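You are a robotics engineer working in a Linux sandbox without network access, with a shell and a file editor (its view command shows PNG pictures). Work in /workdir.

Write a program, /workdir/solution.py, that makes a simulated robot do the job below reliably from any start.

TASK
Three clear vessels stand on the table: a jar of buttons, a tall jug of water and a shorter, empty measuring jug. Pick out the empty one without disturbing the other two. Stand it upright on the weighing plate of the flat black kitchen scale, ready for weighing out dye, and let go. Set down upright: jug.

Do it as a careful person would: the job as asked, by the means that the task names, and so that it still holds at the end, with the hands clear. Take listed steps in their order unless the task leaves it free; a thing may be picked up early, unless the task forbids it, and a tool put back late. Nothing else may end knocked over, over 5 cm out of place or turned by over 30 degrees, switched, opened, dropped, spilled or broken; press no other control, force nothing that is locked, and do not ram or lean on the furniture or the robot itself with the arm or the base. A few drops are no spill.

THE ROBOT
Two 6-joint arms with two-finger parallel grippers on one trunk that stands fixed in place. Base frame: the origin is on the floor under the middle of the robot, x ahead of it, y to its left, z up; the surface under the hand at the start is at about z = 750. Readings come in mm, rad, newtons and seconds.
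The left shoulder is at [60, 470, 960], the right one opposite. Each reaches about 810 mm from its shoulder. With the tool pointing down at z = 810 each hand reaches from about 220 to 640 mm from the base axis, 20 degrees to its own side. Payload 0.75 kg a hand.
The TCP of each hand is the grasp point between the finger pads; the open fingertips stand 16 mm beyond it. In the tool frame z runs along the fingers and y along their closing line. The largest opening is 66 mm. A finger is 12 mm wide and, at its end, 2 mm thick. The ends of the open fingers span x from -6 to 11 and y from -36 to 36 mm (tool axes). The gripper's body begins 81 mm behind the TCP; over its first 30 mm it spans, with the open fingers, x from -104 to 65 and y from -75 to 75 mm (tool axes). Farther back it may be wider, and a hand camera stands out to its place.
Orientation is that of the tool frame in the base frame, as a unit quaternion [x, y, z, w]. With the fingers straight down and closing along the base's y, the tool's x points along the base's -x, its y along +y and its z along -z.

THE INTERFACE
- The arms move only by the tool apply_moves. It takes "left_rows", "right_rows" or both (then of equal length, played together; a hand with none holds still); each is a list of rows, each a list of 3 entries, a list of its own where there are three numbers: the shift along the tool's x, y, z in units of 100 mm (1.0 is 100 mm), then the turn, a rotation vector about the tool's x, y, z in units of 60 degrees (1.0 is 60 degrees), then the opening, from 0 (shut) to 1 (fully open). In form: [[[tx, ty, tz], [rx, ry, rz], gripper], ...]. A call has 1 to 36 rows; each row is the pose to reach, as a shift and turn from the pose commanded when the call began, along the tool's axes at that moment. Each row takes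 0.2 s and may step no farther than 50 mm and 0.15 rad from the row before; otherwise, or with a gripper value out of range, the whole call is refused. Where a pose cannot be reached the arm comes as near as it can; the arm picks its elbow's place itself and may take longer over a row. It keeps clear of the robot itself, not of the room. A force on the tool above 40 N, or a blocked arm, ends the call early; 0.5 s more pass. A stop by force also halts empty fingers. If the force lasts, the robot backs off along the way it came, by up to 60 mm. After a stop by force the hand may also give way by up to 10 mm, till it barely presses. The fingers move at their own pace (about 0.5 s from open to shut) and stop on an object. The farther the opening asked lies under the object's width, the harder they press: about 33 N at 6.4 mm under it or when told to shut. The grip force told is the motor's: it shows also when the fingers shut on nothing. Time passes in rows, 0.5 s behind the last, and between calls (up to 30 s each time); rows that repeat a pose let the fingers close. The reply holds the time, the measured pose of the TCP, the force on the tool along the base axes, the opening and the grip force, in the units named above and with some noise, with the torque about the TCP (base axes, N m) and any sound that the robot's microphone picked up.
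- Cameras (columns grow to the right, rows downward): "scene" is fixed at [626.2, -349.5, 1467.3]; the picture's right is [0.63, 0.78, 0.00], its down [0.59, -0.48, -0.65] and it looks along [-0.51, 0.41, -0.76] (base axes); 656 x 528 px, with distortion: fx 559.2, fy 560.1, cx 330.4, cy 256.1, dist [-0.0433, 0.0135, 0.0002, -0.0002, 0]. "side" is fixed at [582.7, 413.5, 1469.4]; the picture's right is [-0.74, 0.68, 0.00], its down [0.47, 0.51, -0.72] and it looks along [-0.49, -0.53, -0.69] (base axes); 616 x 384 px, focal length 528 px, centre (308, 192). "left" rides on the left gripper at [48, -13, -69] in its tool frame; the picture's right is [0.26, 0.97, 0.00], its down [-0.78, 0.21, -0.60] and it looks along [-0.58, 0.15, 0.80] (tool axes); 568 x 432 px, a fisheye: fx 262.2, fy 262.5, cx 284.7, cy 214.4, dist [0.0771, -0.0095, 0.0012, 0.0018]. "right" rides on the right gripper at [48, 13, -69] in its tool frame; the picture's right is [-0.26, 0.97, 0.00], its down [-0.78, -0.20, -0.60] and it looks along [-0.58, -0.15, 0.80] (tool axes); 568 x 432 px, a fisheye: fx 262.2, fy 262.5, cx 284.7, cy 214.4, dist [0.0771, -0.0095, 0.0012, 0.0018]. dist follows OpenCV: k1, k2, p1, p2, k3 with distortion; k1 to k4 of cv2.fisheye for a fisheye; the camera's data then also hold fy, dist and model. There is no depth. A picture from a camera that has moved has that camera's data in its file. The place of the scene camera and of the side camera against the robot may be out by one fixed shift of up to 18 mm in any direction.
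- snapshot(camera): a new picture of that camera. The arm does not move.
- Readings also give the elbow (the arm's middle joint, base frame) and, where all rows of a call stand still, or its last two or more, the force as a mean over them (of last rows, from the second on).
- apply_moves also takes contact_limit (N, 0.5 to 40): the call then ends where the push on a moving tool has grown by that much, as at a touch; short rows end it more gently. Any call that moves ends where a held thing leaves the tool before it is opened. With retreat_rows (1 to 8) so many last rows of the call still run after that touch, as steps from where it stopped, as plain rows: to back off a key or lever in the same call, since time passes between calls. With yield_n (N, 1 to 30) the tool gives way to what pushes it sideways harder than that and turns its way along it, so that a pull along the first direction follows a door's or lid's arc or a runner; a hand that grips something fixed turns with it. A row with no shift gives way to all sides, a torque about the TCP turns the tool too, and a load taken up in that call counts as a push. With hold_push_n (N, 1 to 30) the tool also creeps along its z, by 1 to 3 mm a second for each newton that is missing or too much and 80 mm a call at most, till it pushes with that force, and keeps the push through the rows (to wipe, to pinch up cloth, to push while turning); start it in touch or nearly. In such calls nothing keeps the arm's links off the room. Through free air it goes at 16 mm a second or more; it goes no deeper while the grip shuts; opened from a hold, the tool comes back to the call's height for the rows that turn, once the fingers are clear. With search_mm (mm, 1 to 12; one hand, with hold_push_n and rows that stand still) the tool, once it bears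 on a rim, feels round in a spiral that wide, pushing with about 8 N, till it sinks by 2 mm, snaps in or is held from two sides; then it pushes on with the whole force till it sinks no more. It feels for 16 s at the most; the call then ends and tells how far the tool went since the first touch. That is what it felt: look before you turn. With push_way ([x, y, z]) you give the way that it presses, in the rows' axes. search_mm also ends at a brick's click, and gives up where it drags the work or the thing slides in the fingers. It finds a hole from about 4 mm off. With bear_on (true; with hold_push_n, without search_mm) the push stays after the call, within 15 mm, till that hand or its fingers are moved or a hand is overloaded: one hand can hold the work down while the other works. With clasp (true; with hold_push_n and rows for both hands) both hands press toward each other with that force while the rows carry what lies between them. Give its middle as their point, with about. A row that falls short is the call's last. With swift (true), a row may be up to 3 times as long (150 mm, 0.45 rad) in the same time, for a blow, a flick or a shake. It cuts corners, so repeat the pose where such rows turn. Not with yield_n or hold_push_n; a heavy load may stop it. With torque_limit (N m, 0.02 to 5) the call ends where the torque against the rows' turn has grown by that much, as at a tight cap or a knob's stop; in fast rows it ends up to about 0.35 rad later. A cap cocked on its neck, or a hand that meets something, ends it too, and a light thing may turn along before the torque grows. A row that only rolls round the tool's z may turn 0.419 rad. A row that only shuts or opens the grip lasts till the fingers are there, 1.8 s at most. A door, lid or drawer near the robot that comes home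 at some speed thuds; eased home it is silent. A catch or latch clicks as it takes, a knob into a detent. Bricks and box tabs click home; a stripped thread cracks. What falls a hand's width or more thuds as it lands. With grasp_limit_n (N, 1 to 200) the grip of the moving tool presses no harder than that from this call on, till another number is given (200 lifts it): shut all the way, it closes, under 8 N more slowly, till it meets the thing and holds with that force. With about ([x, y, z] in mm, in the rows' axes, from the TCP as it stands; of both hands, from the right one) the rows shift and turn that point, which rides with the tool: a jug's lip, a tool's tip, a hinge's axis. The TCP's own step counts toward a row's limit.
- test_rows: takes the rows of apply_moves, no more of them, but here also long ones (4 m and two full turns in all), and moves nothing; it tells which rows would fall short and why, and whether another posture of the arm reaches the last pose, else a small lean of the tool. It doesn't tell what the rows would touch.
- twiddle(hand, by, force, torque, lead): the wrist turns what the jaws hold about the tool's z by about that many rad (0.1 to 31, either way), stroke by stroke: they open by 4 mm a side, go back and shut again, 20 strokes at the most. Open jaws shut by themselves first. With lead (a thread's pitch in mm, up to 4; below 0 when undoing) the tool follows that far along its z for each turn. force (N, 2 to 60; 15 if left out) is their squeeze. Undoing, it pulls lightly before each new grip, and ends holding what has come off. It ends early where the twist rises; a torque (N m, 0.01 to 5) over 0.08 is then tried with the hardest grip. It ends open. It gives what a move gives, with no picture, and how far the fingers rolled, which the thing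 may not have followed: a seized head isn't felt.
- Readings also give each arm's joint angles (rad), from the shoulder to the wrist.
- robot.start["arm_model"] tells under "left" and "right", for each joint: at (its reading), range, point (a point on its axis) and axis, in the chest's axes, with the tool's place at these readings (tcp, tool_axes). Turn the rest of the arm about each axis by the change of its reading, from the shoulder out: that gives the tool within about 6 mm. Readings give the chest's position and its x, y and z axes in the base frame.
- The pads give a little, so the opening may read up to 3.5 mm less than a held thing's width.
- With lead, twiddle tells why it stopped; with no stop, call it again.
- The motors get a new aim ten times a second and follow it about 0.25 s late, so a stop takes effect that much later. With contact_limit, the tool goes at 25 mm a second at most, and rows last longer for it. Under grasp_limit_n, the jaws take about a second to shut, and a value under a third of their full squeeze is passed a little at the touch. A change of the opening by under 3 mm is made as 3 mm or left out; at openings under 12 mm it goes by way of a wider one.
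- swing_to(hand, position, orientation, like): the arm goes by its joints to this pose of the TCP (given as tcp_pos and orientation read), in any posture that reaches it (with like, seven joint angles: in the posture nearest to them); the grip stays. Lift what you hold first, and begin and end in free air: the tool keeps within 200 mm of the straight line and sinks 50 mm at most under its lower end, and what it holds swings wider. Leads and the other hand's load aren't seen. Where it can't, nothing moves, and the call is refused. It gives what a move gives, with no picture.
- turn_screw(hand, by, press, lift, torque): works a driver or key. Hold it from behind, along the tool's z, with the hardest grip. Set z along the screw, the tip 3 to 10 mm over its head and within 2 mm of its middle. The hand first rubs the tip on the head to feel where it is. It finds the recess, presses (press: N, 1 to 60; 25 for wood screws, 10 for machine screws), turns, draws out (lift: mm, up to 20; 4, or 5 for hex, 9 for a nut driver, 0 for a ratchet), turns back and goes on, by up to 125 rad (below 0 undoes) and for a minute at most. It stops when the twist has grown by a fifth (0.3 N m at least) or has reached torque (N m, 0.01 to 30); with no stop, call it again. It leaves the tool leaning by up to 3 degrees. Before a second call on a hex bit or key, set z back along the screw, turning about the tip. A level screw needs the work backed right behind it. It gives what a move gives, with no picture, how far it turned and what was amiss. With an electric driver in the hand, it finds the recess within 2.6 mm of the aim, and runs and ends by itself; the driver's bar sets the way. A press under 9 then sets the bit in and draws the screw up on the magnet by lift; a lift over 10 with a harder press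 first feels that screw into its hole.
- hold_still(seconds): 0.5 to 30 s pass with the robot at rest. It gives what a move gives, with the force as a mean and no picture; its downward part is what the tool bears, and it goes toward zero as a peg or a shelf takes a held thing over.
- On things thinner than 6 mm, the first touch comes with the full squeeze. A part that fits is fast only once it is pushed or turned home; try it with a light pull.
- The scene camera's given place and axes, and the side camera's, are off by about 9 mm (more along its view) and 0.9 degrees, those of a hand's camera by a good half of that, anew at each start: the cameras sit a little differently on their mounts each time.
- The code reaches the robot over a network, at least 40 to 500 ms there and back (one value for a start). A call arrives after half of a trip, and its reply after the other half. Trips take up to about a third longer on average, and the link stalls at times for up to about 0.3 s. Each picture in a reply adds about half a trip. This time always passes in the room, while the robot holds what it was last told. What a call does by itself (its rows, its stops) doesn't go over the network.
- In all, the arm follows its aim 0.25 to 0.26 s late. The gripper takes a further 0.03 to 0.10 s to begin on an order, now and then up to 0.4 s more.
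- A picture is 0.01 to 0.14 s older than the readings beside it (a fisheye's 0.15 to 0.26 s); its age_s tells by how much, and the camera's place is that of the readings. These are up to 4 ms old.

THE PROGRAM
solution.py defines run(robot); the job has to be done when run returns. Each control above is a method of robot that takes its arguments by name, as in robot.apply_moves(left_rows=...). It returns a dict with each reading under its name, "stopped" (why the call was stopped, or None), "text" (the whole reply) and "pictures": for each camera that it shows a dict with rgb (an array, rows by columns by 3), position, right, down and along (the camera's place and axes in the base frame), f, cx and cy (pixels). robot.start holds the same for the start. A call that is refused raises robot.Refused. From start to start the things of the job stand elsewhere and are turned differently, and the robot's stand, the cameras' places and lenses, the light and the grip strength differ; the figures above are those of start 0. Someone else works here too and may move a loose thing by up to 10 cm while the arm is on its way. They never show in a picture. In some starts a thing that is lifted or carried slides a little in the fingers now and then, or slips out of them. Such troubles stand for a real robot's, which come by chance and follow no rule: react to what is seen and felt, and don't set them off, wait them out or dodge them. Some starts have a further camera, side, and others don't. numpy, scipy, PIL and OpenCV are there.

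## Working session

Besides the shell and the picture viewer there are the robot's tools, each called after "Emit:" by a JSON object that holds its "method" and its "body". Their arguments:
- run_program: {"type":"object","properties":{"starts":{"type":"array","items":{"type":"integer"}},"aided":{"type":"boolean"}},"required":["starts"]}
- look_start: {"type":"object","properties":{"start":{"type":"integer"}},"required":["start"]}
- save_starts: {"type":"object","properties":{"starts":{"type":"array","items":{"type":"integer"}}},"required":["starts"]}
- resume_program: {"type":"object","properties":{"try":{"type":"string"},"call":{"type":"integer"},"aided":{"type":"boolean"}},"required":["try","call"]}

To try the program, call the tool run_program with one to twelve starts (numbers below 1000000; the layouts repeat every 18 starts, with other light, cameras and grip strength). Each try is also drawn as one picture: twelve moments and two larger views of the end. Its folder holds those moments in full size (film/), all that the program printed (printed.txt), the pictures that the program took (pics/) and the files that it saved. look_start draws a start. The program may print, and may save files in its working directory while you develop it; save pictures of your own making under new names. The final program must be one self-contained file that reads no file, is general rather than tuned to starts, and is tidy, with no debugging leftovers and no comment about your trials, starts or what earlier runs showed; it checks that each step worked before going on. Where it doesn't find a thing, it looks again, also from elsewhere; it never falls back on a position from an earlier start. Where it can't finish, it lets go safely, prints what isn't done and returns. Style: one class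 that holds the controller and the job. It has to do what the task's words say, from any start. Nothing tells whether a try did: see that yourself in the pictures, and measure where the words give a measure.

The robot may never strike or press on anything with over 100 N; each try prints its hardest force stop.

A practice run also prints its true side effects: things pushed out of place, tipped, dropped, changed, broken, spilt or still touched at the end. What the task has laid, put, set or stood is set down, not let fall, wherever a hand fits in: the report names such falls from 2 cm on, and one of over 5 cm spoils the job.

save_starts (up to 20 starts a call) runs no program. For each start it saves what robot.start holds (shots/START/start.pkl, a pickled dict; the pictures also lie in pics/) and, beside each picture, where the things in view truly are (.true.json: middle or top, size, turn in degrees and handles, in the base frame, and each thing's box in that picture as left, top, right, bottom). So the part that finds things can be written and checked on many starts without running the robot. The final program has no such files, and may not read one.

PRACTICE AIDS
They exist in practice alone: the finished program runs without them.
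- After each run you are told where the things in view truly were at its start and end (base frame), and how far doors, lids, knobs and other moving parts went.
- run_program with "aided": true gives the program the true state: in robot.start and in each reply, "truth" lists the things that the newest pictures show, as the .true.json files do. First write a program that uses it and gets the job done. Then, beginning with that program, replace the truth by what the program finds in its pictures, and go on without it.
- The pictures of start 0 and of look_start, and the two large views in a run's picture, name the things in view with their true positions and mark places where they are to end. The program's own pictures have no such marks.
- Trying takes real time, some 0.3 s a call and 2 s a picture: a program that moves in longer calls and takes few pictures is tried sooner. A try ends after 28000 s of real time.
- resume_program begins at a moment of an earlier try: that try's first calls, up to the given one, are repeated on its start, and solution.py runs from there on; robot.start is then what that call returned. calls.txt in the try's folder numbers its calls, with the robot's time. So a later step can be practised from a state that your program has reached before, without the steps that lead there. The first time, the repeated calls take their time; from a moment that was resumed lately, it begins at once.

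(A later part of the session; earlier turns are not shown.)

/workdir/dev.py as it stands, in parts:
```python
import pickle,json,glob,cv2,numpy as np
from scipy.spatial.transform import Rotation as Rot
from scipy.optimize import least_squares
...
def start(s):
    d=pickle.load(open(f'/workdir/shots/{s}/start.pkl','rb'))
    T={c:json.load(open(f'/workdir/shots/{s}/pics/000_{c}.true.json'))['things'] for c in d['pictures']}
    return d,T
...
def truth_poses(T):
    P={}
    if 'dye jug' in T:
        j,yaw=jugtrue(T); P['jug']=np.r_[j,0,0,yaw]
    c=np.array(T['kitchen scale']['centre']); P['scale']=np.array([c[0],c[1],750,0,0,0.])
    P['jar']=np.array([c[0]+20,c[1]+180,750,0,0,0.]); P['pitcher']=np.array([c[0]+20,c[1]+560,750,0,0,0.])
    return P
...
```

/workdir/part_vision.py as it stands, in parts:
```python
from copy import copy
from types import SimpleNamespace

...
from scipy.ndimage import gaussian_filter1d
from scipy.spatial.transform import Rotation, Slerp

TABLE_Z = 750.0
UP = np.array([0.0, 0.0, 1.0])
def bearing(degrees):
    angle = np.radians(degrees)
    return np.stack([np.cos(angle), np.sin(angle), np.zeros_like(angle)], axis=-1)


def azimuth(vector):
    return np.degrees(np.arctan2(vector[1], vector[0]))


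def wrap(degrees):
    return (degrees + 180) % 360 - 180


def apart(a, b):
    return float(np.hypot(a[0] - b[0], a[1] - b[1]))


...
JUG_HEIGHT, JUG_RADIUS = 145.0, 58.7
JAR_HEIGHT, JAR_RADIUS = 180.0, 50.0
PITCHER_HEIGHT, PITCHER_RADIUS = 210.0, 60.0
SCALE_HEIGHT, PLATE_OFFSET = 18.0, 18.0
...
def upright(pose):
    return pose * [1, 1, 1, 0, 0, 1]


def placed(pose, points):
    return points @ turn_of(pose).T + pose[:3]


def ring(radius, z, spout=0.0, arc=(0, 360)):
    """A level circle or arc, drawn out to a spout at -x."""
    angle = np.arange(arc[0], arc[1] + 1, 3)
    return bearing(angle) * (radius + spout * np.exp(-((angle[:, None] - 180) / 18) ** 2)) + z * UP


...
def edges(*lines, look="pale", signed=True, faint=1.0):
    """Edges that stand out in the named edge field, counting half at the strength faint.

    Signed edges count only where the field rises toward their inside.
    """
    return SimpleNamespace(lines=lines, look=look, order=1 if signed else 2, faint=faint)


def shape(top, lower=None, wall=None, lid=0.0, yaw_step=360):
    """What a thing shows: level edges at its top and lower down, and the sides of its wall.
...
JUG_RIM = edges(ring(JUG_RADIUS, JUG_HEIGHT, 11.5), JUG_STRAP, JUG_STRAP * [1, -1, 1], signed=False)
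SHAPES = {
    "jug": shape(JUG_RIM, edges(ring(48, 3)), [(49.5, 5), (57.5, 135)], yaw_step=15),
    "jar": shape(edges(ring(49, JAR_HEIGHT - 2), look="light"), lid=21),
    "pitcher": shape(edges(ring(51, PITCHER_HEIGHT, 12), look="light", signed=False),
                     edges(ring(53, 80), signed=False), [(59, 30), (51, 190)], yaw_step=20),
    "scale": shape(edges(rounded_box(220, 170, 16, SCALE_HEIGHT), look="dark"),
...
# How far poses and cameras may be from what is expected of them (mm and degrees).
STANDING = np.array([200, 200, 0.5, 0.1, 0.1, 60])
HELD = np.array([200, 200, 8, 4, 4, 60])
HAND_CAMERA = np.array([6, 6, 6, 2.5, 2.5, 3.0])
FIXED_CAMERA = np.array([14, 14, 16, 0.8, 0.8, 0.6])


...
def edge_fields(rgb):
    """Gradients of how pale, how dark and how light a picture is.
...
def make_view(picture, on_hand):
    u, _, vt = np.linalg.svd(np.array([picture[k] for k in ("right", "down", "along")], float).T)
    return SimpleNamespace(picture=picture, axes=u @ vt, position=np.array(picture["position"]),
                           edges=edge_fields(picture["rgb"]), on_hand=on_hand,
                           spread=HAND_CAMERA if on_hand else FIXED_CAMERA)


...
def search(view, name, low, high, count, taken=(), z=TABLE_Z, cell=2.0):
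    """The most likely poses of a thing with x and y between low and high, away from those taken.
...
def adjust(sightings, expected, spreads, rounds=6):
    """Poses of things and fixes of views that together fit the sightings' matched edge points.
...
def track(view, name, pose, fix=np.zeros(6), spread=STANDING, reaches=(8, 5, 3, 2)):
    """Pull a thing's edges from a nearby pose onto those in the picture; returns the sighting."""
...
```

View /workdir/v/a.png

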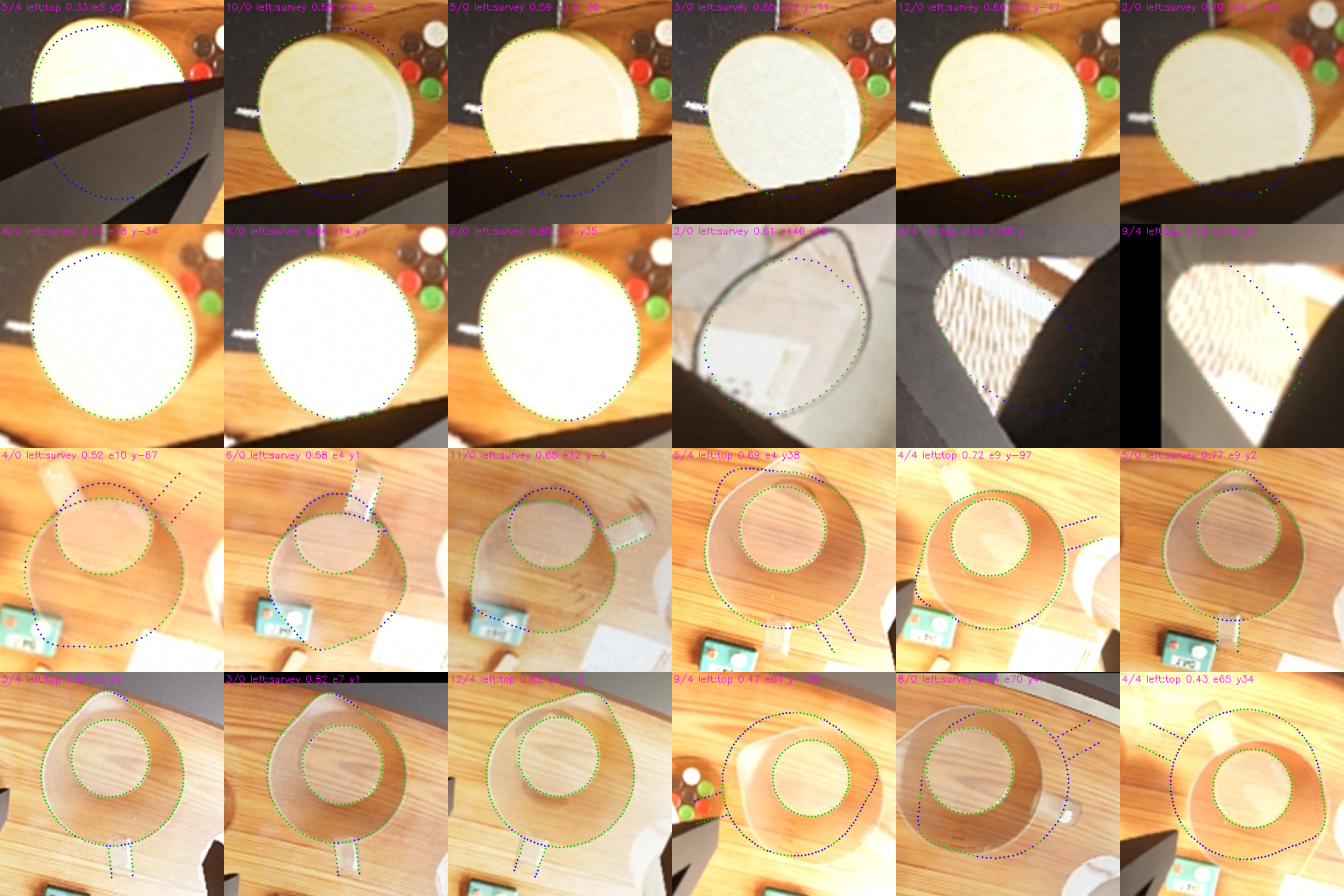

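```bash
cd /workdir && python3 - <<'EOF'
s=open('part_vision.py').read()
s=s.replace("from scipy.spatial.transform import Rotation, Slerp","from scipy.spatial.transform import Rotation")
s=s.replace('''    "jar": shape(''','''    "jug on black": shape(edges(*JUG_RIM.lines, look="light", signed=False),
                          edges(ring(48.5, 3), look="light"), JUG_WALL, yaw_step=15),
    "jar": shape(''').replace('''[(49.5, 5), (57.5, 135)], yaw_step=15),
    "jug on''','''JUG_WALL, yaw_step=15),
    "jug on''').replace("SHAPES = {","JUG_WALL = [(49.5, 5), (57.5, 135)]\nSHAPES = {")
s=s.replace('''                           edges=edge_fields(picture["rgb"]), on_hand=on_hand,
                           spread=HAND_CAMERA if on_hand else FIXED_CAMERA)''','''                           edges=edge_fields(picture["rgb"]),
                           spread=HAND_CAMERA if on_hand else FIXED_CAMERA)''')
s=s.replace("STANDING = np.array([200, 200, 0.5, 0.1, 0.1, 60])","STANDING = np.array([200, 200, 0.5, 0.1, 0.1, 10])").replace("HELD = np.array([200, 200, 8, 4, 4, 60])","HELD = np.array([200, 200, 8, 4, 4, 10])")
s+='''

def candidates(view, name, low, high, z, taken=(), spread=STANDING):
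    """Sightings of a thing in one view, best first."""
    found = []
    for error in (-1.3 * view.spread[2], 0.0, 1.3 * view.spread[2]):
        for pose in search(view, name, low, high, 3, taken, z + error):
            found.append(track(view, name, pose - [0, 0, error, 0, 0, 0],
                               np.array([0, 0, -error, 0, 0, 0]), spread))
    return sorted(found, key=score_of, reverse=True)


def score_of(seen):
    return seen.score


def best_turned(seen, spread=STANDING):
    """The sighting at whichever yaw puts handle and spout best on the picture."""
    tries = [track(seen.view, seen.name, seen.pose + [0, 0, 0, 0, 0, turn], seen.fix, spread)
             for turn in range(0, 360, 18)]
    return max(tries, key=score_of)


def find(views, name, low, high, z=TABLE_Z, taken=(), spread=STANDING):
    """The sightings, one a view and best first, of the place where the views most agree on a thing.

    The list is empty if no place stands out clearly enough from chance.
    """
    by_view = [[s for s in candidates(view, name, low, high, z, taken, spread) if s.score > CHANCE]
               for view in views]
    groups = [[seen for found in by_view for seen in
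               [s for s in found if apart(s.pose, lead.pose) < 55][:1]]
              for found in by_view for lead in found]
    best = max(groups, key=lambda group: sum(s.score - CHANCE for s in group), default=[])
    if sum(s.score - CHANCE for s in best) < 0.12:
        return []
    if len(SHAPES[name].yaws) > 1:
        best = [best_turned(seen, spread) for seen in best]
    best.sort(key=score_of, reverse=True)
    return [s for s in best if abs(wrap(s.pose[5] - best[0].pose[5])) < 25]
'''
s=s.replace("FIXED_CAMERA = np.array([14, 14, 16, 0.8, 0.8, 0.6])","FIXED_CAMERA = np.array([14, 14, 16, 0.8, 0.8, 0.6])\nCHANCE = 0.38  # what a sighting may score on mere clutter")
open('part_vision.py','w').write(s)
EOF
cat > part_job.py <<'EOF'


# -------------------------------------------------------------------------------------------------
# The left hand carries the jug by its wall, one finger inside and one outside, halfway between
# handle and spout.  Its fingers point along a heading, tilted forward from straight down.
# -------------------------------------------------------------------------------------------------
SHOULDER = np.array([60.0, 470.0, 960.0])
WRIST_BACK = 200.0  # from the TCP to the wrist's middle
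EASY_REACH = 555.0  # from shoulder to wrist; farther out the arm sags and feels false forces
GRIP_DEPTH, GRIP_RADIUS, WALL_LEAN = 20.0, 57.5, 4.0
MARGIN = 25.0  # the gap that a plan tries to keep to everything

# Balls (x, y, z, radius) in the tool's axes that enclose the hand.
HAND_BODY = [(0, 52, -100, 28), (0, -52, -100, 28), (0, 0, -105, 38), (48, -13, -75, 20),
             (-78, 0, -105, 32), (0, 0, -150, 40), (0, 0, -WRIST_BACK, 48)]
OPEN_HAND, SHUT_HAND = (
    np.array(HAND_BODY + [(0, side * (gap + y), z, radius) for side in (-1, 1)
                          for y, z, radius in ((1, 8, 8), (12, -35, 16), (22, -72, 22))], float)
    for gap in (33, 2))


def tool_turn(heading, tilt, lean=0.0):
    """The tool's orientation(s); lean rolls it about the heading."""
    angles = np.stack(np.broadcast_arrays(heading, lean, 180.0 - tilt), axis=-1)
    return Rotation.from_euler("ZXY", angles, degrees=True)


def pinch_pose(foot, heading, tilt):
    """The TCP and the tool's orientation for pinching the wall of a jug with its foot here."""
    ahead = 3 + 10 * np.tan(np.radians(tilt))
    return (foot + (JUG_HEIGHT - GRIP_DEPTH) * UP + GRIP_RADIUS * bearing(heading - 90)
            + ahead * bearing(heading), tool_turn(heading, tilt, WALL_LEAN))


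def drawn_back(position, turn):
    """The pose from which open fingers slide down over the rim to this one."""
    return position + 25 * UP - turn.apply(45 * UP), turn


def peering_pose(foot, heading):
    """The pose just above a jug from which the hand's camera looks into it."""
    return (foot + (JUG_HEIGHT + 40) * UP + 25 * bearing(heading) + 20 * bearing(heading - 90),
            tool_turn(heading, 5))


def balls_at(hand, positions, turns):
    """Middles and radii of a hand's balls over one or more poses."""
    middles = hand[:, :3] @ turns.as_matrix().swapaxes(-1, -2) + positions[..., None, :]
    return middles.reshape(-1, 3), np.resize(hand[:, 3], middles.size // 3)


def gap_between(balls, posts):
    """The least distance from balls to upright cylinders given as (x, y, top, radius)."""
    middles, radii = balls
    beside = np.linalg.norm(middles[:, None, :2] - posts[:, :2], axis=2) - posts[:, 3]
    above = middles[:, None, 2] - posts[:, 2]
    outside = np.hypot(np.maximum(beside, 0), np.maximum(above, 0))
    return (outside + np.minimum(np.maximum(beside, above), 0) - radii[:, None]).min()


def post(pose, height, radius, out=0.0):
    """An upright cylinder at a thing's axis or that far out toward its handle."""
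    return [*(pose[:3] + out * bearing(pose[5]) + height * UP), radius]


def route(start, jar, goal, radius, lift):
    """Places for the jug's foot, low round the side of the jar that is away from the robot."""
    first, last = azimuth(start - jar), azimuth(goal - jar)
    angles = np.linspace(first, last, int(abs(first - last) / 25) + 2)[1:-1]
    feet = np.vstack([start, jar + radius * bearing(angles), goal])
    feet[:, 2] = TABLE_Z + lift
    return feet


def headings_along(feet, heading, tilt):
    """Headings that turn, step by step, to those that spare the arm's reach the most."""
    aside = np.degrees(np.arctan2(GRIP_RADIUS, WRIST_BACK * np.sin(np.radians(tilt))))
    headings = [heading]
    for foot in feet[1:]:
        best = azimuth(foot - SHOULDER) - aside
        headings.append(np.clip(best, headings[-1] - 22, headings[-1] + 22))
    return np.array(headings)


def plan_carry(things, plate, shunned):
    """The grasp and the route that best keep clear of the other vessels and within reach.

    Headings near those in shunned count as poor.  Returns None if every way would touch something.
    """
    jug, jar, pitcher = things["jug"], things["jar"], things["pitcher"]
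    others = np.array([post(jar, JAR_HEIGHT, JAR_RADIUS), post(pitcher, PITCHER_HEIGHT, 63),
                       post(pitcher, PITCHER_HEIGHT, 22, 90)])
    handle = np.array([post(jug, JUG_HEIGHT, 16, 85)])
    best = SimpleNamespace(cost=np.inf, gap=-np.inf)
    for heading, tilt in product(np.arange(-135.0, 31, 5), np.arange(15.0, 51, 5)):
        off_middle = abs(abs(wrap(heading - 90 - jug[5])) - 90)
        if off_middle > 35:
            continue
        pinch = pinch_pose(jug[:3], heading, tilt)
        gaps = [gap_between(balls_at(OPEN_HAND, *pose), others)
                for pose in (pinch, drawn_back(*pinch), peering_pose(jug[:3], heading))]
        gaps.append(gap_between(balls_at(OPEN_HAND, *pinch), handle) + 10)
        fixed = (0.05 * off_middle ** 2 + 0.01 * (heading + 60) ** 2 + 0.02 * tilt ** 2
                 + sum(200 for h in shunned if abs(h - heading) < 15))
        for radius, lift in product((150, 160, 170), (55, 70, 85)):
            feet = route(jug[:3], jar[:3], plate, radius, lift)
            headings = headings_along(feet, heading, tilt)
            path = np.column_stack([feet, headings])
            path = np.vstack([(path[1:] + path[:-1]) / 2, path[1:], [*plate, headings[-1]]])
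            poses = pinch_pose(path[:, :3], path[:, 3], tilt)
            grips = path[:, :3] + 85 * bearing(path[:, 3] + jug[5] - heading)
            carried = [gap_between(balls_at(SHUT_HAND, *poses), others),
                       gap_between((grips, np.full(len(grips), 16)), others) + 10]
            reach = np.linalg.norm(poses[0] - poses[1].apply(WRIST_BACK * UP) - SHOULDER, axis=1)
            cost = (fixed + sum(max(MARGIN - gap, 0) ** 2 for gap in gaps + carried)
                    + 0.4 * max(reach.max() - EASY_REACH, 0) ** 2 + lift + 0.5 * radius)
            if cost < best.cost:
                best = SimpleNamespace(cost=cost, gap=min(gaps + carried), tilt=tilt, feet=feet,
                                       headings=headings, reach=reach.max())
    return best if best.gap > 0 else None


class Setback(Exception):
    """A step did not work out; the job starts over from looking."""


class JugToScale:
    """Finds the empty measuring jug and stands it on the kitchen scale's weighing plate."""

    ATTEMPTS = 7
    TABLE = np.array([150.0, -400.0]), np.array([620.0, 650.0])  # corners of the searched part
    # Places (x, y, z, heading, tilt) to look down from: two for the left hand, one for the right.
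    LOOKOUTS = [[(300, 390, 1150, 0, 0), (290, 210, 1150, 0, 0), (290, -100, 1150, 0, 0)],
                [(370, 160, 1130, -20, 0), (340, 440, 1130, 20, 5), (330, -160, 1130, 20, 5)],
                [(240, 330, 1120, 15, 5), (400, 120, 1110, -45, 5), (240, -120, 1120, -15, 5)]]

    def __init__(self, robot):
        self.robot = robot
        self.readings = robot.start
        self.fixed_cameras = [c for c in ("scene", "side") if c in robot.start["pictures"]]
        self.opening = {"left": 1.0, "right": 1.0}
        self.empty_width = 0.0
        self.things = {}
        self.shunned = []

    # ---- moving ---------------------------------------------------------------------------------

    def pose(self, hand="left"):
        return (np.array(self.readings[f"{hand}_tcp_pos"]),
                Rotation.from_quat(self.readings[f"{hand}_orientation"]))

    def move(self, position, turn, hand="left", step=25.0, **limits):
        """Go by what separates the measured pose from this one; False if the move was stopped."""
        here, facing = self.pose(hand)
        shift, swing = facing.inv().apply(position - here), (facing.inv() * turn).as_rotvec()
        count = int(min(max(np.linalg.norm(shift) / step, np.linalg.norm(swing) / 0.1), 33)) + 1
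        rows = [[(part * shift / 100).tolist(), (part * swing * 3 / np.pi).tolist(), self.opening[hand]]
                for part in [*np.linspace(0, 1, count + 1)[1:], 1.0]]
        self.readings = self.robot.apply_moves(**{f"{hand}_rows": rows}, **limits)
        return not self.readings["stopped"]

    def reach(self, position, turn, hand="left", within=8.0, step=25.0):
        """Move, and make up for what the soft joints leave over; False if the pose isn't reached."""
        for _ in range(3):
            self.move(position, turn, hand, step)
            here, facing = self.pose(hand)
            if np.linalg.norm(here - position) < within and (facing.inv() * turn).magnitude() < 0.07:
                return True
        return False

    def rise_to(self, z):
        here, facing = self.pose()
        if here[2] < z:
            self.reach(np.r_[here[:2], z], facing, within=12, step=15)

    def set_grip(self, opening):
        self.opening["left"] = opening
        self.readings = self.robot.apply_moves(left_rows=[[[0, 0, 0], [0, 0, 0], opening]] * 3)

    def holding(self):
        return self.opening["left"] == 0 and self.readings["left_width"] > self.empty_width + 0.8

    # ---- looking --------------------------------------------------------------------------------

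    def view(self, camera):
        picture = self.robot.snapshot(camera=camera)["pictures"][camera]
        return make_view(picture, camera not in self.fixed_cameras)

    def view_from(self, hand, x, y, z, heading, tilt):
        self.reach(np.array([x, y, z], float), tool_turn(heading, tilt), hand, within=25)
        return self.view(hand)

    def plate(self):
        """The middle of the weighing plate."""
        return placed(self.things["scale"], np.array([PLATE_OFFSET, 0, SCALE_HEIGHT]))

    def survey(self):
        """Find the scale and the three vessels, from further places as long as one is missing."""
        views = []
        for *left, right in self.LOOKOUTS:
            views += [self.view_from("left", *place) for place in left]
            views.append(self.view("right") if self.things else self.view_from("right", *right))
            views += [self.view(camera) for camera in self.fixed_cameras]
            found = {}
            for name in ("scale", "jug", "jar", "pitcher"):
                taken = [group[0].pose for other, group in found.items() if group and other != "scale"]
                found[name] = find(views, name, *self.TABLE, taken=taken)
            if all(found.values()):
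                self.things = fit_together(found, dict.fromkeys(found, STANDING))
                return
        raise Setback("not seen standing: " + ", ".join(n for n in found if not found[n]))

    def watch_scale(self):
        """Set the right hand's camera where it sees the plate from the side."""
        self.reach(self.plate() + [55, -150, 290], tool_turn(115, 22), "right", within=20)

    def jug_under_hand(self):
        """Where the jug is in the left hand's own reckoning, or None if it is not close below."""
        jug, view = self.things["jug"], self.view("left")
        found = find([view], "jug", jug[:2] - 45, jug[:2] + 45, jug[2])
        if not found:
            return None
        seen, tcp = found[0], self.pose()[0]
        true_tcp = view.position + placed(seen.fix, tcp - view.position)
        return seen.pose + [*(tcp - true_tcp)[:2], 0, 0, 0, 0]

    def jug_over_plate(self, foot, spread):
        """The way from the jug's foot, thought to be here, to the plate's middle; None if unseen."""
        views = [self.view(camera) for camera in ("right", *self.fixed_cameras)]
        scale = self.things["scale"]
        found = {"scale": find(views, "scale", scale[:2] - 130, scale[:2] + 130),
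                 "jug on black": find(views, "jug on black", foot[:2] - 60, foot[:2] + 60, foot[2],
                                      spread=spread)}
        if not all(found.values()):
            return None
        poses = fit_together(found, {"scale": STANDING, "jug on black": spread})
        self.things["scale"] = poses["scale"]
        return self.plate() - poses["jug on black"][:3]

    # ---- the job --------------------------------------------------------------------------------

    def approach(self):
        """Come close over the jug and make sure that it stands still there; returns the plan."""
        jug = self.things["jug"]
        plan = plan_carry(self.things, self.plate(), self.shunned)
        if plan is None:
            raise Setback("the jug can't be taken without touching another vessel")
        position, turn = peering_pose(jug[:3], plan.headings[0])
        self.move(position + 120 * UP, turn)
        self.reach(position, turn, within=12)
        first, second = self.jug_under_hand(), self.jug_under_hand()
        if first is None or second is None or apart(first, second) > 6 or apart(second, jug) > 28:
            raise Setback("the jug is no longer where it stood")
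        self.things["jug"] = np.r_[second[:2], jug[2:]]
        return plan

    def pinch(self, plan):
        """Slide the open fingers down over the rim and shut them on the wall."""
        position, turn = pinch_pose(self.things["jug"][:3], plan.headings[0], plan.tilt)
        self.shunned.append(plan.headings[0])
        if not self.reach(*drawn_back(position, turn)):
            raise Setback("the hand did not get over the rim")
        self.move(position, turn, step=8, contact_limit=15)
        if np.linalg.norm(self.pose()[0] - position) > 14 or not self.reach(position, turn, within=6):
            raise Setback("the fingers did not get down over the rim")
        self.set_grip(0.0)
        if not self.holding():
            raise Setback("the fingers shut on nothing")
        self.shunned.pop()

    def carry(self, plan):
        for foot, heading in zip(plan.feet, plan.headings):
            arrived = self.reach(*pinch_pose(foot, heading, plan.tilt), within=14, step=15)
            if not self.holding():
                raise Setback("the jug slipped out of the fingers")
            if not arrived:
                raise Setback("the arm could not follow the route")

    def centre(self, plan):
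        """Hold the jug just over the plate's middle, by what the cameras show."""
        foot = self.plate() + 30 * UP
        for _ in range(4):
            self.reach(*pinch_pose(foot, plan.headings[-1], plan.tilt), within=7, step=10)
            if not self.holding():
                raise Setback("the jug slipped out of the fingers")
            way = self.jug_over_plate(self.plate() + 30 * UP, HELD)
            if way is None or np.hypot(*way[:2]) < 6:
                return
            late = pinch_pose(foot, plan.headings[-1], plan.tilt)[0] - self.pose()[0]
            foot[:2] += way[:2] - late[:2]

    def set_down(self, z):
        """Lower the jug till it stands on a surface at this height."""
        touch = z + JUG_HEIGHT - GRIP_DEPTH
        for _ in range(4):
            here, facing = self.pose()
            free = self.move(np.r_[here[:2], min(here[2], touch) - 18], facing, step=4, contact_limit=6)
            if not free and self.pose()[0][2] < touch + 8:
                return

    def withdraw(self):
        """Open the fingers and take the hand up and away from whatever it is at."""
        self.set_grip(1.0)
        here, facing = self.pose()
        if here[2] < TABLE_Z + PITCHER_HEIGHT:
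            self.rise_to(here[2] + 22)
            self.reach(self.pose()[0] - facing.apply(45 * UP), facing, within=12, step=12)
            self.rise_to(TABLE_Z + PITCHER_HEIGHT + 50)

    def stands_on_plate(self):
        plate = self.plate()
        self.reach(plate + [-40, 130, 330], tool_turn(-75, 10), within=25)
        self.view("left")
        way = self.jug_over_plate(plate, STANDING)
        return way is not None and np.abs(way[:2]).max() < 22

    def attempt(self):
        self.survey()
        self.watch_scale()
        plan = self.approach()
        self.pinch(plan)
        self.carry(plan)
        self.centre(plan)
        self.set_down(self.plate()[2])
        self.withdraw()
        if not self.stands_on_plate():
            print("unsure")

    def run(self):
        self.set_grip(0.0)
        self.empty_width = self.readings["left_width"]
        self.set_grip(1.0)
        for _ in range(self.ATTEMPTS):
            try:
                self.attempt()
                print("Done: the empty jug stands on the weighing plate.")
                return
            except Setback as setback:
                print(f"Setback: {setback}.")
                if self.holding():
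                    self.set_down(TABLE_Z)
                self.withdraw()
        print("Not done: the empty jug is not standing on the weighing plate.")


def run(robot):
    JugToScale(robot).run()
EOF
cat >> part_vision.py <<'EOF'


def fit_together(found, spreads):
    """The poses, by name, that fit all views' sightings of several things at once."""
    expected = {name: upright(group[0].pose) for name, group in found.items()}
    return adjust([s for group in found.values() for s in group], expected, spreads, rounds=8)[0]
EOF
sed -i 's/^from types import SimpleNamespace/from itertools import product\nfrom types import SimpleNamespace/' part_vision.py
cat > part_dev.py <<'EOF'


# ======== development logging only ========
import pickle, builtins, sys, time as _time
np.set_printoptions(suppress=True, linewidth=220, precision=1)
LOG, PICS, TRUTH, SHORT = [], [], {}, []
def print(*a):
    LOG.append('## ' + ' '.join(str(x) for x in a)); SHORT.append(LOG[-1][3:60])
def _stage():
    f = sys._getframe(2); names = []
    while f:
        if f.f_code.co_name not in ('run', 'attempt', '_w', 'view', 'move', '<listcomp>') and isinstance(f.f_locals.get('self'), JugToScale): names.append(f.f_code.co_name)
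        f = f.f_back
    return '.'.join(names[::-1])
def _jug():
    t = TRUTH.get('dye jug')
    if not t: return ''
    return f"JUG {np.array(t['centre']) - 14.5 * bearing(t['yaw']) - 72 * UP} y{t['yaw']:.0f} t{t['tilt']}"
class _Spy:
    def __init__(s, r): s.r = r; s.start = r.start; s.last = r.start; s.up(r.start)
    def up(s, o):
        for t in o.get('truth', []): TRUTH[t['name']] = t
    def __getattr__(s, n): return getattr(s.r, n)
    def snapshot(s, camera):
        o = s.r.snapshot(camera=camera); s.up(o); PICS.append((camera, o, s.last, _stage())); LOG.append(f'   pic {len(PICS)-1} {camera} {_jug()}'); return o
    def apply_moves(s, **k):
        h = 'left' if 'left_rows' in k else 'right'; rows = k[h + '_rows']
        p0 = np.array(s.last[h + '_tcp_pos']); R0 = Rotation.from_quat(s.last[h + '_orientation'])
        want = p0 + R0.apply(np.array(rows[-1][0]) * 100); Rw = R0 * Rotation.from_rotvec(np.array(rows[-1][1]) * np.pi / 3)
        o = s.r.apply_moves(**k); s.up(o); s.last = o
        extra = [l for l in o['text'].split('\n') if not l.startswith(('left_', 'right_', 'time', 'chest', 'left joints', 'right joints'))]
        er = (Rotation.from_quat(o[h + '_orientation']) * Rw.inv()).as_rotvec(degrees=True)
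        LOG.append(f"{o['time']:.1f} {h[0]} {_stage()} n{len(rows)} {want.round()} e{np.array(o[h+'_tcp_pos'])-want} r{er} F{np.round(o[h+'_wrist_force'])} w{o[h+'_width']} g{o[h+'_grasp_force']} q{np.round(o[h+'_joint angles'],1)[[1,3,4,5,6]]} {_jug()} {o['stopped'] or ' '.join(extra)}")
        return o
def _watch(name, show, owner=None):
    f = getattr(owner, name) if owner else globals()[name]
    def _w(*a, **k):
        t = _time.process_time(); r = f(*a, **k); LOG.append(f'   {name} [{_time.process_time()-t:.1f}s] {show(r, a)}'); return r
    setattr(owner, name, _w) if owner else globals().__setitem__(name, _w)
_watch('find', lambda r, a: a[1] + ' ' + ' | '.join(f'v{[id(v) for v in a[0]].index(id(s.view))} {s.score:.2f} {s.pose[[0,1,5]].round()}' for s in r))
_watch('fit_together', lambda r, a: ' '.join(f'{k} {v}' for k, v in r.items()))
_watch('plan_carry', lambda r, a: r and f'tilt {r.tilt} h {r.headings.round()} gap {r.gap:.0f} reach {r.reach:.0f} lift {r.feet[0,2]-750} rad {apart(r.feet[len(r.feet)//2], a[0]["jar"]):.0f} cost {r.cost:.0f}')
_watch('jug_under_hand', lambda r, a: r, JugToScale)
_watch('jug_over_plate', lambda r, a: r, JugToScale)
def run(robot):
    try: JugToScale(_Spy(robot)).run()
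    finally:
        LOG.append('TRUE ' + _jug() + ' pan ' + str(TRUTH.get('kitchen scale pan', {}).get('top')))
        pickle.dump(PICS, open('log.pkl', 'wb')); open('log.txt', 'w').write('\n'.join(LOG) + '\n'); builtins.print(' / '.join(SHORT))
EOF
cat > build.sh <<'EOF'
#!/bin/sh
cat part_vision.py part_job.py > job.py
if [ "$1" = final ]; then cp job.py solution.py; else cat job.py part_dev.py > solution.py; fi
EOF
chmod +x build.sh; cp solution.py aided_experiment.py; ./build.sh; cat > t15.py <<'EOF'
from dev import *
import job as V,time
from scipy.spatial.transform import Rotation as Rot
np.set_printoptions(suppress=True,linewidth=200,precision=1)
old=Rot.from_euler('z',-50,degrees=True)*Rot.from_euler('x',4,degrees=True)*Rot.from_euler('y',-30,degrees=True)*Rot.from_quat([0,1,0,0])
print((old.inv()*V.tool_turn(-50,30,4)).magnitude())
for s in range(18):
    d,T=start(s); TT={t['name']:t for c in T for t in T[c]}; P=truth_poses(TT)
    t=time.time(); r=V.plan_carry(P,P['scale'][:3]+[18,0,18],[])
    print(s,P['jar'][:2],P['jug'][:2]-P['jar'][:2],P['jug'][5],f'tilt {r.tilt} h {r.headings[[0,-1]].round()} gap {r.gap:.0f} reach {r.reach:.0f} lift {r.feet[0,2]-750} rad {V.apart(r.feet[len(r.feet)//2], P["jar"]):.0f} cost {r.cost:.0f} {time.time()-t:.1f}s')
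EOF
python3 t15.py
```

```text
0.0
0 [340.  40.] [-44.5 132.8] -177.0 tilt 35.0 h [-20. -92.] gap 16 reach 567 lift 70.0 rad 160 cost 474 0.3s
1 [340. -10.] [-53.8 202.4] -83.0 tilt 50.0 h [-80. -88.] gap 21 reach 578 lift 85.0 rad 150 cost 445 0.3s
2 [340.  40.] [-67.3 162.7] 45.0 tilt 40.0 h [-125.  -90.] gap 26 reach 557 lift 85.0 rad 150 cost 241 0.3s
3 [340. -10.] [-86.5 167.8] 21.0 tilt 50.0 h [  5. -88.] gap 21 reach 578 lift 85.0 rad 150 cost 495 0.3s
4 [340.  40.] [ -2.1 210.5] -139.0 tilt 35.0 h [ 30. -92.] gap 17 reach 566 lift 70.0 rad 160 cost 402 0.3s
5 [390.  90.] [-44.3 184.5] 10.0 tilt 35.0 h [  0. -86.] gap 28 reach 549 lift 70.0 rad 150 cost 210 0.3s
6 [340.  40.] [  9.5 206.2] 177.0 tilt 40.0 h [ -5. -90.] gap 21 reach 554 lift 70.0 rad 160 cost 231 0.3s
7 [340.  90.] [-79.5 144.5] -2.0 tilt 20.0 h [ -10. -104.] gap 24 reach 555 lift 55.0 rad 150 cost 167 0.3s
8 [390.  40.] [-99.3 177.5] 89.0 tilt 50.0 h [-75. -82.] gap 21 reach 555 lift 85.0 rad 150 cost 245 0.3s
9 [340.  40.] [-54.5 150.2] 72.0 tilt 40.0 h [-95. -90.] gap 29 reach 557 lift 85.0 rad 150 cost 215 0.3s
10 [390.  90.] [-114.   179.8] 78.0 tilt 35.0 h [-90. -86.] gap 25 reach 549 lift 70.0 rad 150 cost 186 0.3s
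11 [340.  90.] [ -4.1 192.4] 133.0 tilt 20.0 h [ -50. -104.] gap 24 reach 555 lift 55.0 rad 150 cost 141 0.3s
12 [340.  90.] [-81.4 200.3] -5.0 tilt 20.0 h [ -15. -104.] gap 24 reach 555 lift 55.0 rad 150 cost 165 0.4s
13 [340.  40.] [-79.6 210. ] -20.0 tilt 40.0 h [-25. -90.] gap 35 reach 557 lift 85.0 rad 150 cost 207 0.4s
14 [390.  90.] [-52.2 201.6] -60.0 tilt 35.0 h [-60. -86.] gap 28 reach 549 lift 70.0 rad 150 cost 170 0.4s
15 [390.  40.] [ -1.5 158.8] -177.0 tilt 50.0 h [-15. -82.] gap 7 reach 563 lift 85.0 rad 160 cost 721 0.3s
16 [390.  40.] [-138.7  215.5] -91.0 tilt 50.0 h [-85. -82.] gap 21 reach 563 lift 85.0 rad 160 cost 266 0.3s
17 [340.  40.] [-55.3 199.7] -23.0 tilt 40.0 h [-30. -90.] gap 34 reach 557 lift 85.0 rad 150 cost 205 0.3s
```

```bash
cd /workdir && python3 - <<'EOF'
s=open('part_job.py').read()
s=s.replace('''    feet = np.vstack([start, jar + radius * bearing(angles), goal])
    feet[:, 2] = TABLE_Z + lift
''','''    feet = np.vstack([start, jar + radius * bearing(angles), goal + HOVER * UP])
    feet[:-1, 2] = TABLE_Z + lift
''').replace("MARGIN = 25.0","HOVER = 35.0  # of the jug's foot over the plate, while it is lined up\nMARGIN = 25.0").replace("+ 30 * UP","+ HOVER * UP")
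open('part_job.py','w').write(s)
EOF
./build.sh
```

```text
(no output)
```

Emit:
{"method": "run_program", "body": {"starts": [0,3,15], "aided": true}}

```text
start 0: the program ran to its end; ended at 116 s after 55 calls; force stops 0; side effects: none; picture: runs/005_start0/film.png
truly, at the start (base frame, mm): dye jug middle [281.0, 172.0, 822.0], turned -177.0 degrees; kitchen scale pan top [338.0, -140.0, 768.0], turned -90.0 degrees; lid middle [340.0, 40.0, 917.0], turned -90.0 degrees; button jar middle [340.0, 40.0, 832.0], turned -90.0 degrees; kitchen scale middle [320.0, -140.0, 759.0], turned -90.0 degrees; kitchen scale tare button middle [234.0, -195.0, 769.0], slid to -0.0 (shut 0.0, open 2.0); button middle [328.0, 19.0, 757.0], turned -160.0 degrees; button middle [352.0, 19.0, 757.0], turned -110.0 degrees; button middle [316.0, 40.0, 757.0], turned 150.0 degrees; button middle [340.0, 40.0, 757.0], turned 0.0 degrees; button middle [328.0, 61.0, 757.0], turned 100.0 degrees; button middle [365.0, 40.0, 757.0], turned -60.0 degrees; button middle [352.0, 61.0, 757.0], turned 50.0 degrees; row counter reset key middle [459.0, 180.0, 771.0], slid to -0.0 (shut 0.0, open 2.0); row counter count key middle [459.0, 214.0, 771.0], slid to -0.0 (shut 0.0, open 2.0); row counter middle [470.0, 200.0, 759.0], turned -90.0 degrees
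truly, at the end (base frame, mm): dye jug middle [330.0, -134.0, 840.0], turned 103.0 degrees; kitchen scale pan top [338.0, -140.0, 768.0], turned -90.0 degrees; lid middle [340.0, 40.0, 917.0], turned -90.0 degrees; button jar middle [340.0, 40.0, 832.0], turned -90.0 degrees; warp beam middle [533.0, -238.0, 764.0], turned to -0.0 degrees (shut 0.0, open -14.0); kitchen scale middle [320.0, -140.0, 759.0], turned -90.0 degrees; kitchen scale tare button middle [234.0, -195.0, 769.0], slid to -0.0 (shut 0.0, open 2.0); button middle [328.0, 19.0, 757.0], turned -160.0 degrees; button middle [316.0, 40.0, 757.0], turned 150.0 degrees; button middle [352.0, 19.0, 757.0], turned -110.0 degrees; grooved heddle bar middle [633.0, -263.0, 781.0], turned 166.0 degrees; button middle [340.0, 40.0, 757.0], turned 0.0 degrees; button middle [328.0, 61.0, 757.0], turned 100.0 degrees; button middle [365.0, 40.0, 757.0], turned -60.0 degrees; button middle [352.0, 61.0, 757.0], turned 50.0 degrees; warp thread middle [676.0, -306.0, 773.0]
truly, parts that move: kitchen scale tare button slides from 0 (shut) to 2 (open) mm: -0 at the start, -0 to -0 on the way, -0 at the end; row counter reset key slides from 0 (shut) to 2 (open) mm: -0 at the start, -0 to -0 on the way, -0 at the end; row counter count key slides from 0 (shut) to 2 (open) mm: -0 at the start, -0 to -0 on the way, -0 at the end; warp beam turns from 0 (shut) to -14 (open) degrees: -0 at the start, -0 to -0 on the way, -0 at the end; warp beam wing nut turns from 0 (shut) to 180 (open) degrees: 0 at the start, 0 to 0 on the way, 0 at the end
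Done: the empty jug stands on the weighing plate.

start 3: the program ran to its end; ended at 160 s after 72 calls; force stops 0; side effects: none; picture: runs/005_start3/film.png
truly, at the start (base frame, mm): dye jug middle [267.0, 163.0, 822.0], turned 21.0 degrees; kitchen scale pan top [338.0, -190.0, 768.0], turned -90.0 degrees; lid middle [340.0, -10.0, 917.0], turned -90.0 degrees; row counter count key middle [459.0, 164.0, 771.0], slid to -0.0 (shut 0.0, open 2.0); row counter reset key middle [459.0, 130.0, 771.0], slid to -0.0 (shut 0.0, open 2.0); water jug middle [364.0, 370.0, 855.0], turned 0.0 degrees; row counter middle [470.0, 150.0, 759.0], turned -90.0 degrees; button jar middle [340.0, -10.0, 832.0], turned -90.0 degrees; button middle [352.0, 11.0, 757.0], turned 50.0 degrees; button middle [328.0, 11.0, 757.0], turned 100.0 degrees; kitchen scale middle [320.0, -190.0, 759.0], turned -90.0 degrees; button middle [364.0, -10.0, 757.0], turned -60.0 degrees; button middle [340.0, -10.0, 757.0], turned 0.0 degrees; button middle [315.0, -10.0, 757.0], turned 150.0 degrees; red yarn sample card middle [480.0, 340.0, 751.0], turned -92.0 degrees; knot of waste yarn middle [559.0, 278.0, 757.0]
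truly, at the end (base frame, mm): dye jug middle [345.0, -208.0, 840.0], turned -89.0 degrees; kitchen scale pan top [338.0, -190.0, 768.0], turned -90.0 degrees; lid middle [340.0, -10.0, 917.0], turned -90.0 degrees; button jar middle [340.0, -10.0, 832.0], turned -90.0 degrees; warp beam middle [533.0, -288.0, 764.0], turned to -0.0 degrees (shut 0.0, open -14.0); kitchen scale middle [320.0, -190.0, 759.0], turned -90.0 degrees; kitchen scale tare button middle [234.0, -245.0, 769.0], slid to -0.0 (shut 0.0, open 2.0); button middle [328.0, -31.0, 757.0], turned -160.0 degrees; button middle [315.0, -10.0, 757.0], turned 150.0 degrees; button middle [352.0, -31.0, 757.0], turned -110.0 degrees; button middle [340.0, -10.0, 757.0], turned 0.0 degrees; button middle [328.0, 11.0, 757.0], turned 100.0 degrees; button middle [364.0, -10.0, 757.0], turned -60.0 degrees; button middle [352.0, 11.0, 757.0], turned 50.0 degrees; grooved heddle bar middle [633.0, -313.0, 781.0], turned 166.0 degrees; warp thread middle [676.0, -356.0, 773.0]
truly, parts that move: row counter count key slides from 0 (shut) to 2 (open) mm: -0 at the start, -0 to -0 on the way, -0 at the end; row counter reset key slides from 0 (shut) to 2 (open) mm: -0 at the start, -0 to -0 on the way, -0 at the end; kitchen scale tare button slides from 0 (shut) to 2 (open) mm: -0 at the start, -0 to -0 on the way, -0 at the end; warp beam turns from 0 (shut) to -14 (open) degrees: -0 at the start, -0 to -0 on the way, -0 at the end; warp beam wing nut turns from 0 (shut) to 180 (open) degrees: 0 at the start, 0 to 0 on the way, 0 at the end
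Setback: the jug is no longer where it stood. / Done: the empty jug stands on the weighing plate.

start 15: the program ran to its end; ended at 380 s after 119 calls; force stops 0; side effects: none; picture: runs/005_start15/film.png
truly, at the start (base frame, mm): dye jug middle [374.0, 198.0, 822.0], turned -177.0 degrees; kitchen scale pan top [388.0, -140.0, 768.0], turned -90.0 degrees; lid middle [390.0, 40.0, 917.0], turned -90.0 degrees; button jar middle [390.0, 40.0, 832.0], turned -90.0 degrees; row counter reset key middle [509.0, 180.0, 771.0], slid to -0.0 (shut 0.0, open 2.0); button middle [378.0, 61.0, 757.0], turned 100.0 degrees; button middle [402.0, 61.0, 757.0], turned 50.0 degrees; row counter count key middle [509.0, 214.0, 771.0], slid to -0.0 (shut 0.0, open 2.0); button middle [390.0, 40.0, 757.0], turned 0.0 degrees; button middle [366.0, 40.0, 757.0], turned 150.0 degrees; button middle [414.0, 40.0, 757.0], turned -60.0 degrees; row counter middle [520.0, 200.0, 759.0], turned -90.0 degrees; button middle [378.0, 19.0, 757.0], turned -160.0 degrees; button middle [402.0, 19.0, 757.0], turned -110.0 degrees; kitchen scale middle [370.0, -140.0, 759.0], turned -90.0 degrees; kitchen scale tare button middle [284.0, -195.0, 769.0], slid to -0.0 (shut 0.0, open 2.0)
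truly, at the end (base frame, mm): dye jug middle [374.0, 198.0, 822.0], turned -177.0 degrees; kitchen scale pan top [388.0, -140.0, 768.0], turned -90.0 degrees; lid middle [390.0, 40.0, 917.0], turned -90.0 degrees; button jar middle [390.0, 40.0, 832.0], turned -90.0 degrees; row counter reset key middle [509.0, 180.0, 771.0], slid to -0.0 (shut 0.0, open 2.0); row counter count key middle [509.0, 214.0, 771.0], slid to -0.0 (shut 0.0, open 2.0); button middle [402.0, 61.0, 757.0], turned 50.0 degrees; button middle [378.0, 61.0, 757.0], turned 100.0 degrees; button middle [390.0, 40.0, 757.0], turned 0.0 degrees; button middle [414.0, 40.0, 757.0], turned -60.0 degrees; row counter middle [520.0, 200.0, 759.0], turned -90.0 degrees; button middle [366.0, 40.0, 757.0], turned 150.0 degrees; button middle [402.0, 19.0, 757.0], turned -110.0 degrees; button middle [378.0, 19.0, 757.0], turned -160.0 degrees; water jug middle [414.0, 420.0, 855.0], turned 0.0 degrees; warp beam middle [583.0, -238.0, 764.0], turned to -0.0 degrees (shut 0.0, open -14.0)
truly, parts that move: row counter reset key slides from 0 (shut) to 2 (open) mm: -0 at the start, -0 to -0 on the way, -0 at the end; row counter count key slides from 0 (shut) to 2 (open) mm: -0 at the start, -0 to -0 on the way, -0 at the end; kitchen scale tare button slides from 0 (shut) to 2 (open) mm: -0 at the start, -0 to -0 on the way, -0 at the end; warp beam turns from 0 (shut) to -14 (open) degrees: -0 at the start, -0 to -0 on the way, -0 at the end; warp beam wing nut turns from 0 (shut) to 180 (open) degrees: 0 at the start, 0 to 0 on the way, 0 at the end
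Setback: the jug is no longer where it stood. / Setback: the jug is no longer where it stood. / Setback: the jug is no longer where it stood. / Setback: the jug is no longer where it stood. / Setback: the jug is no longer where it stood. / Setback: the jug is no longer where it stood. / Setback: the jug is no longer where it stood. / Not done: the empty jug is not standing on the weighing p
```

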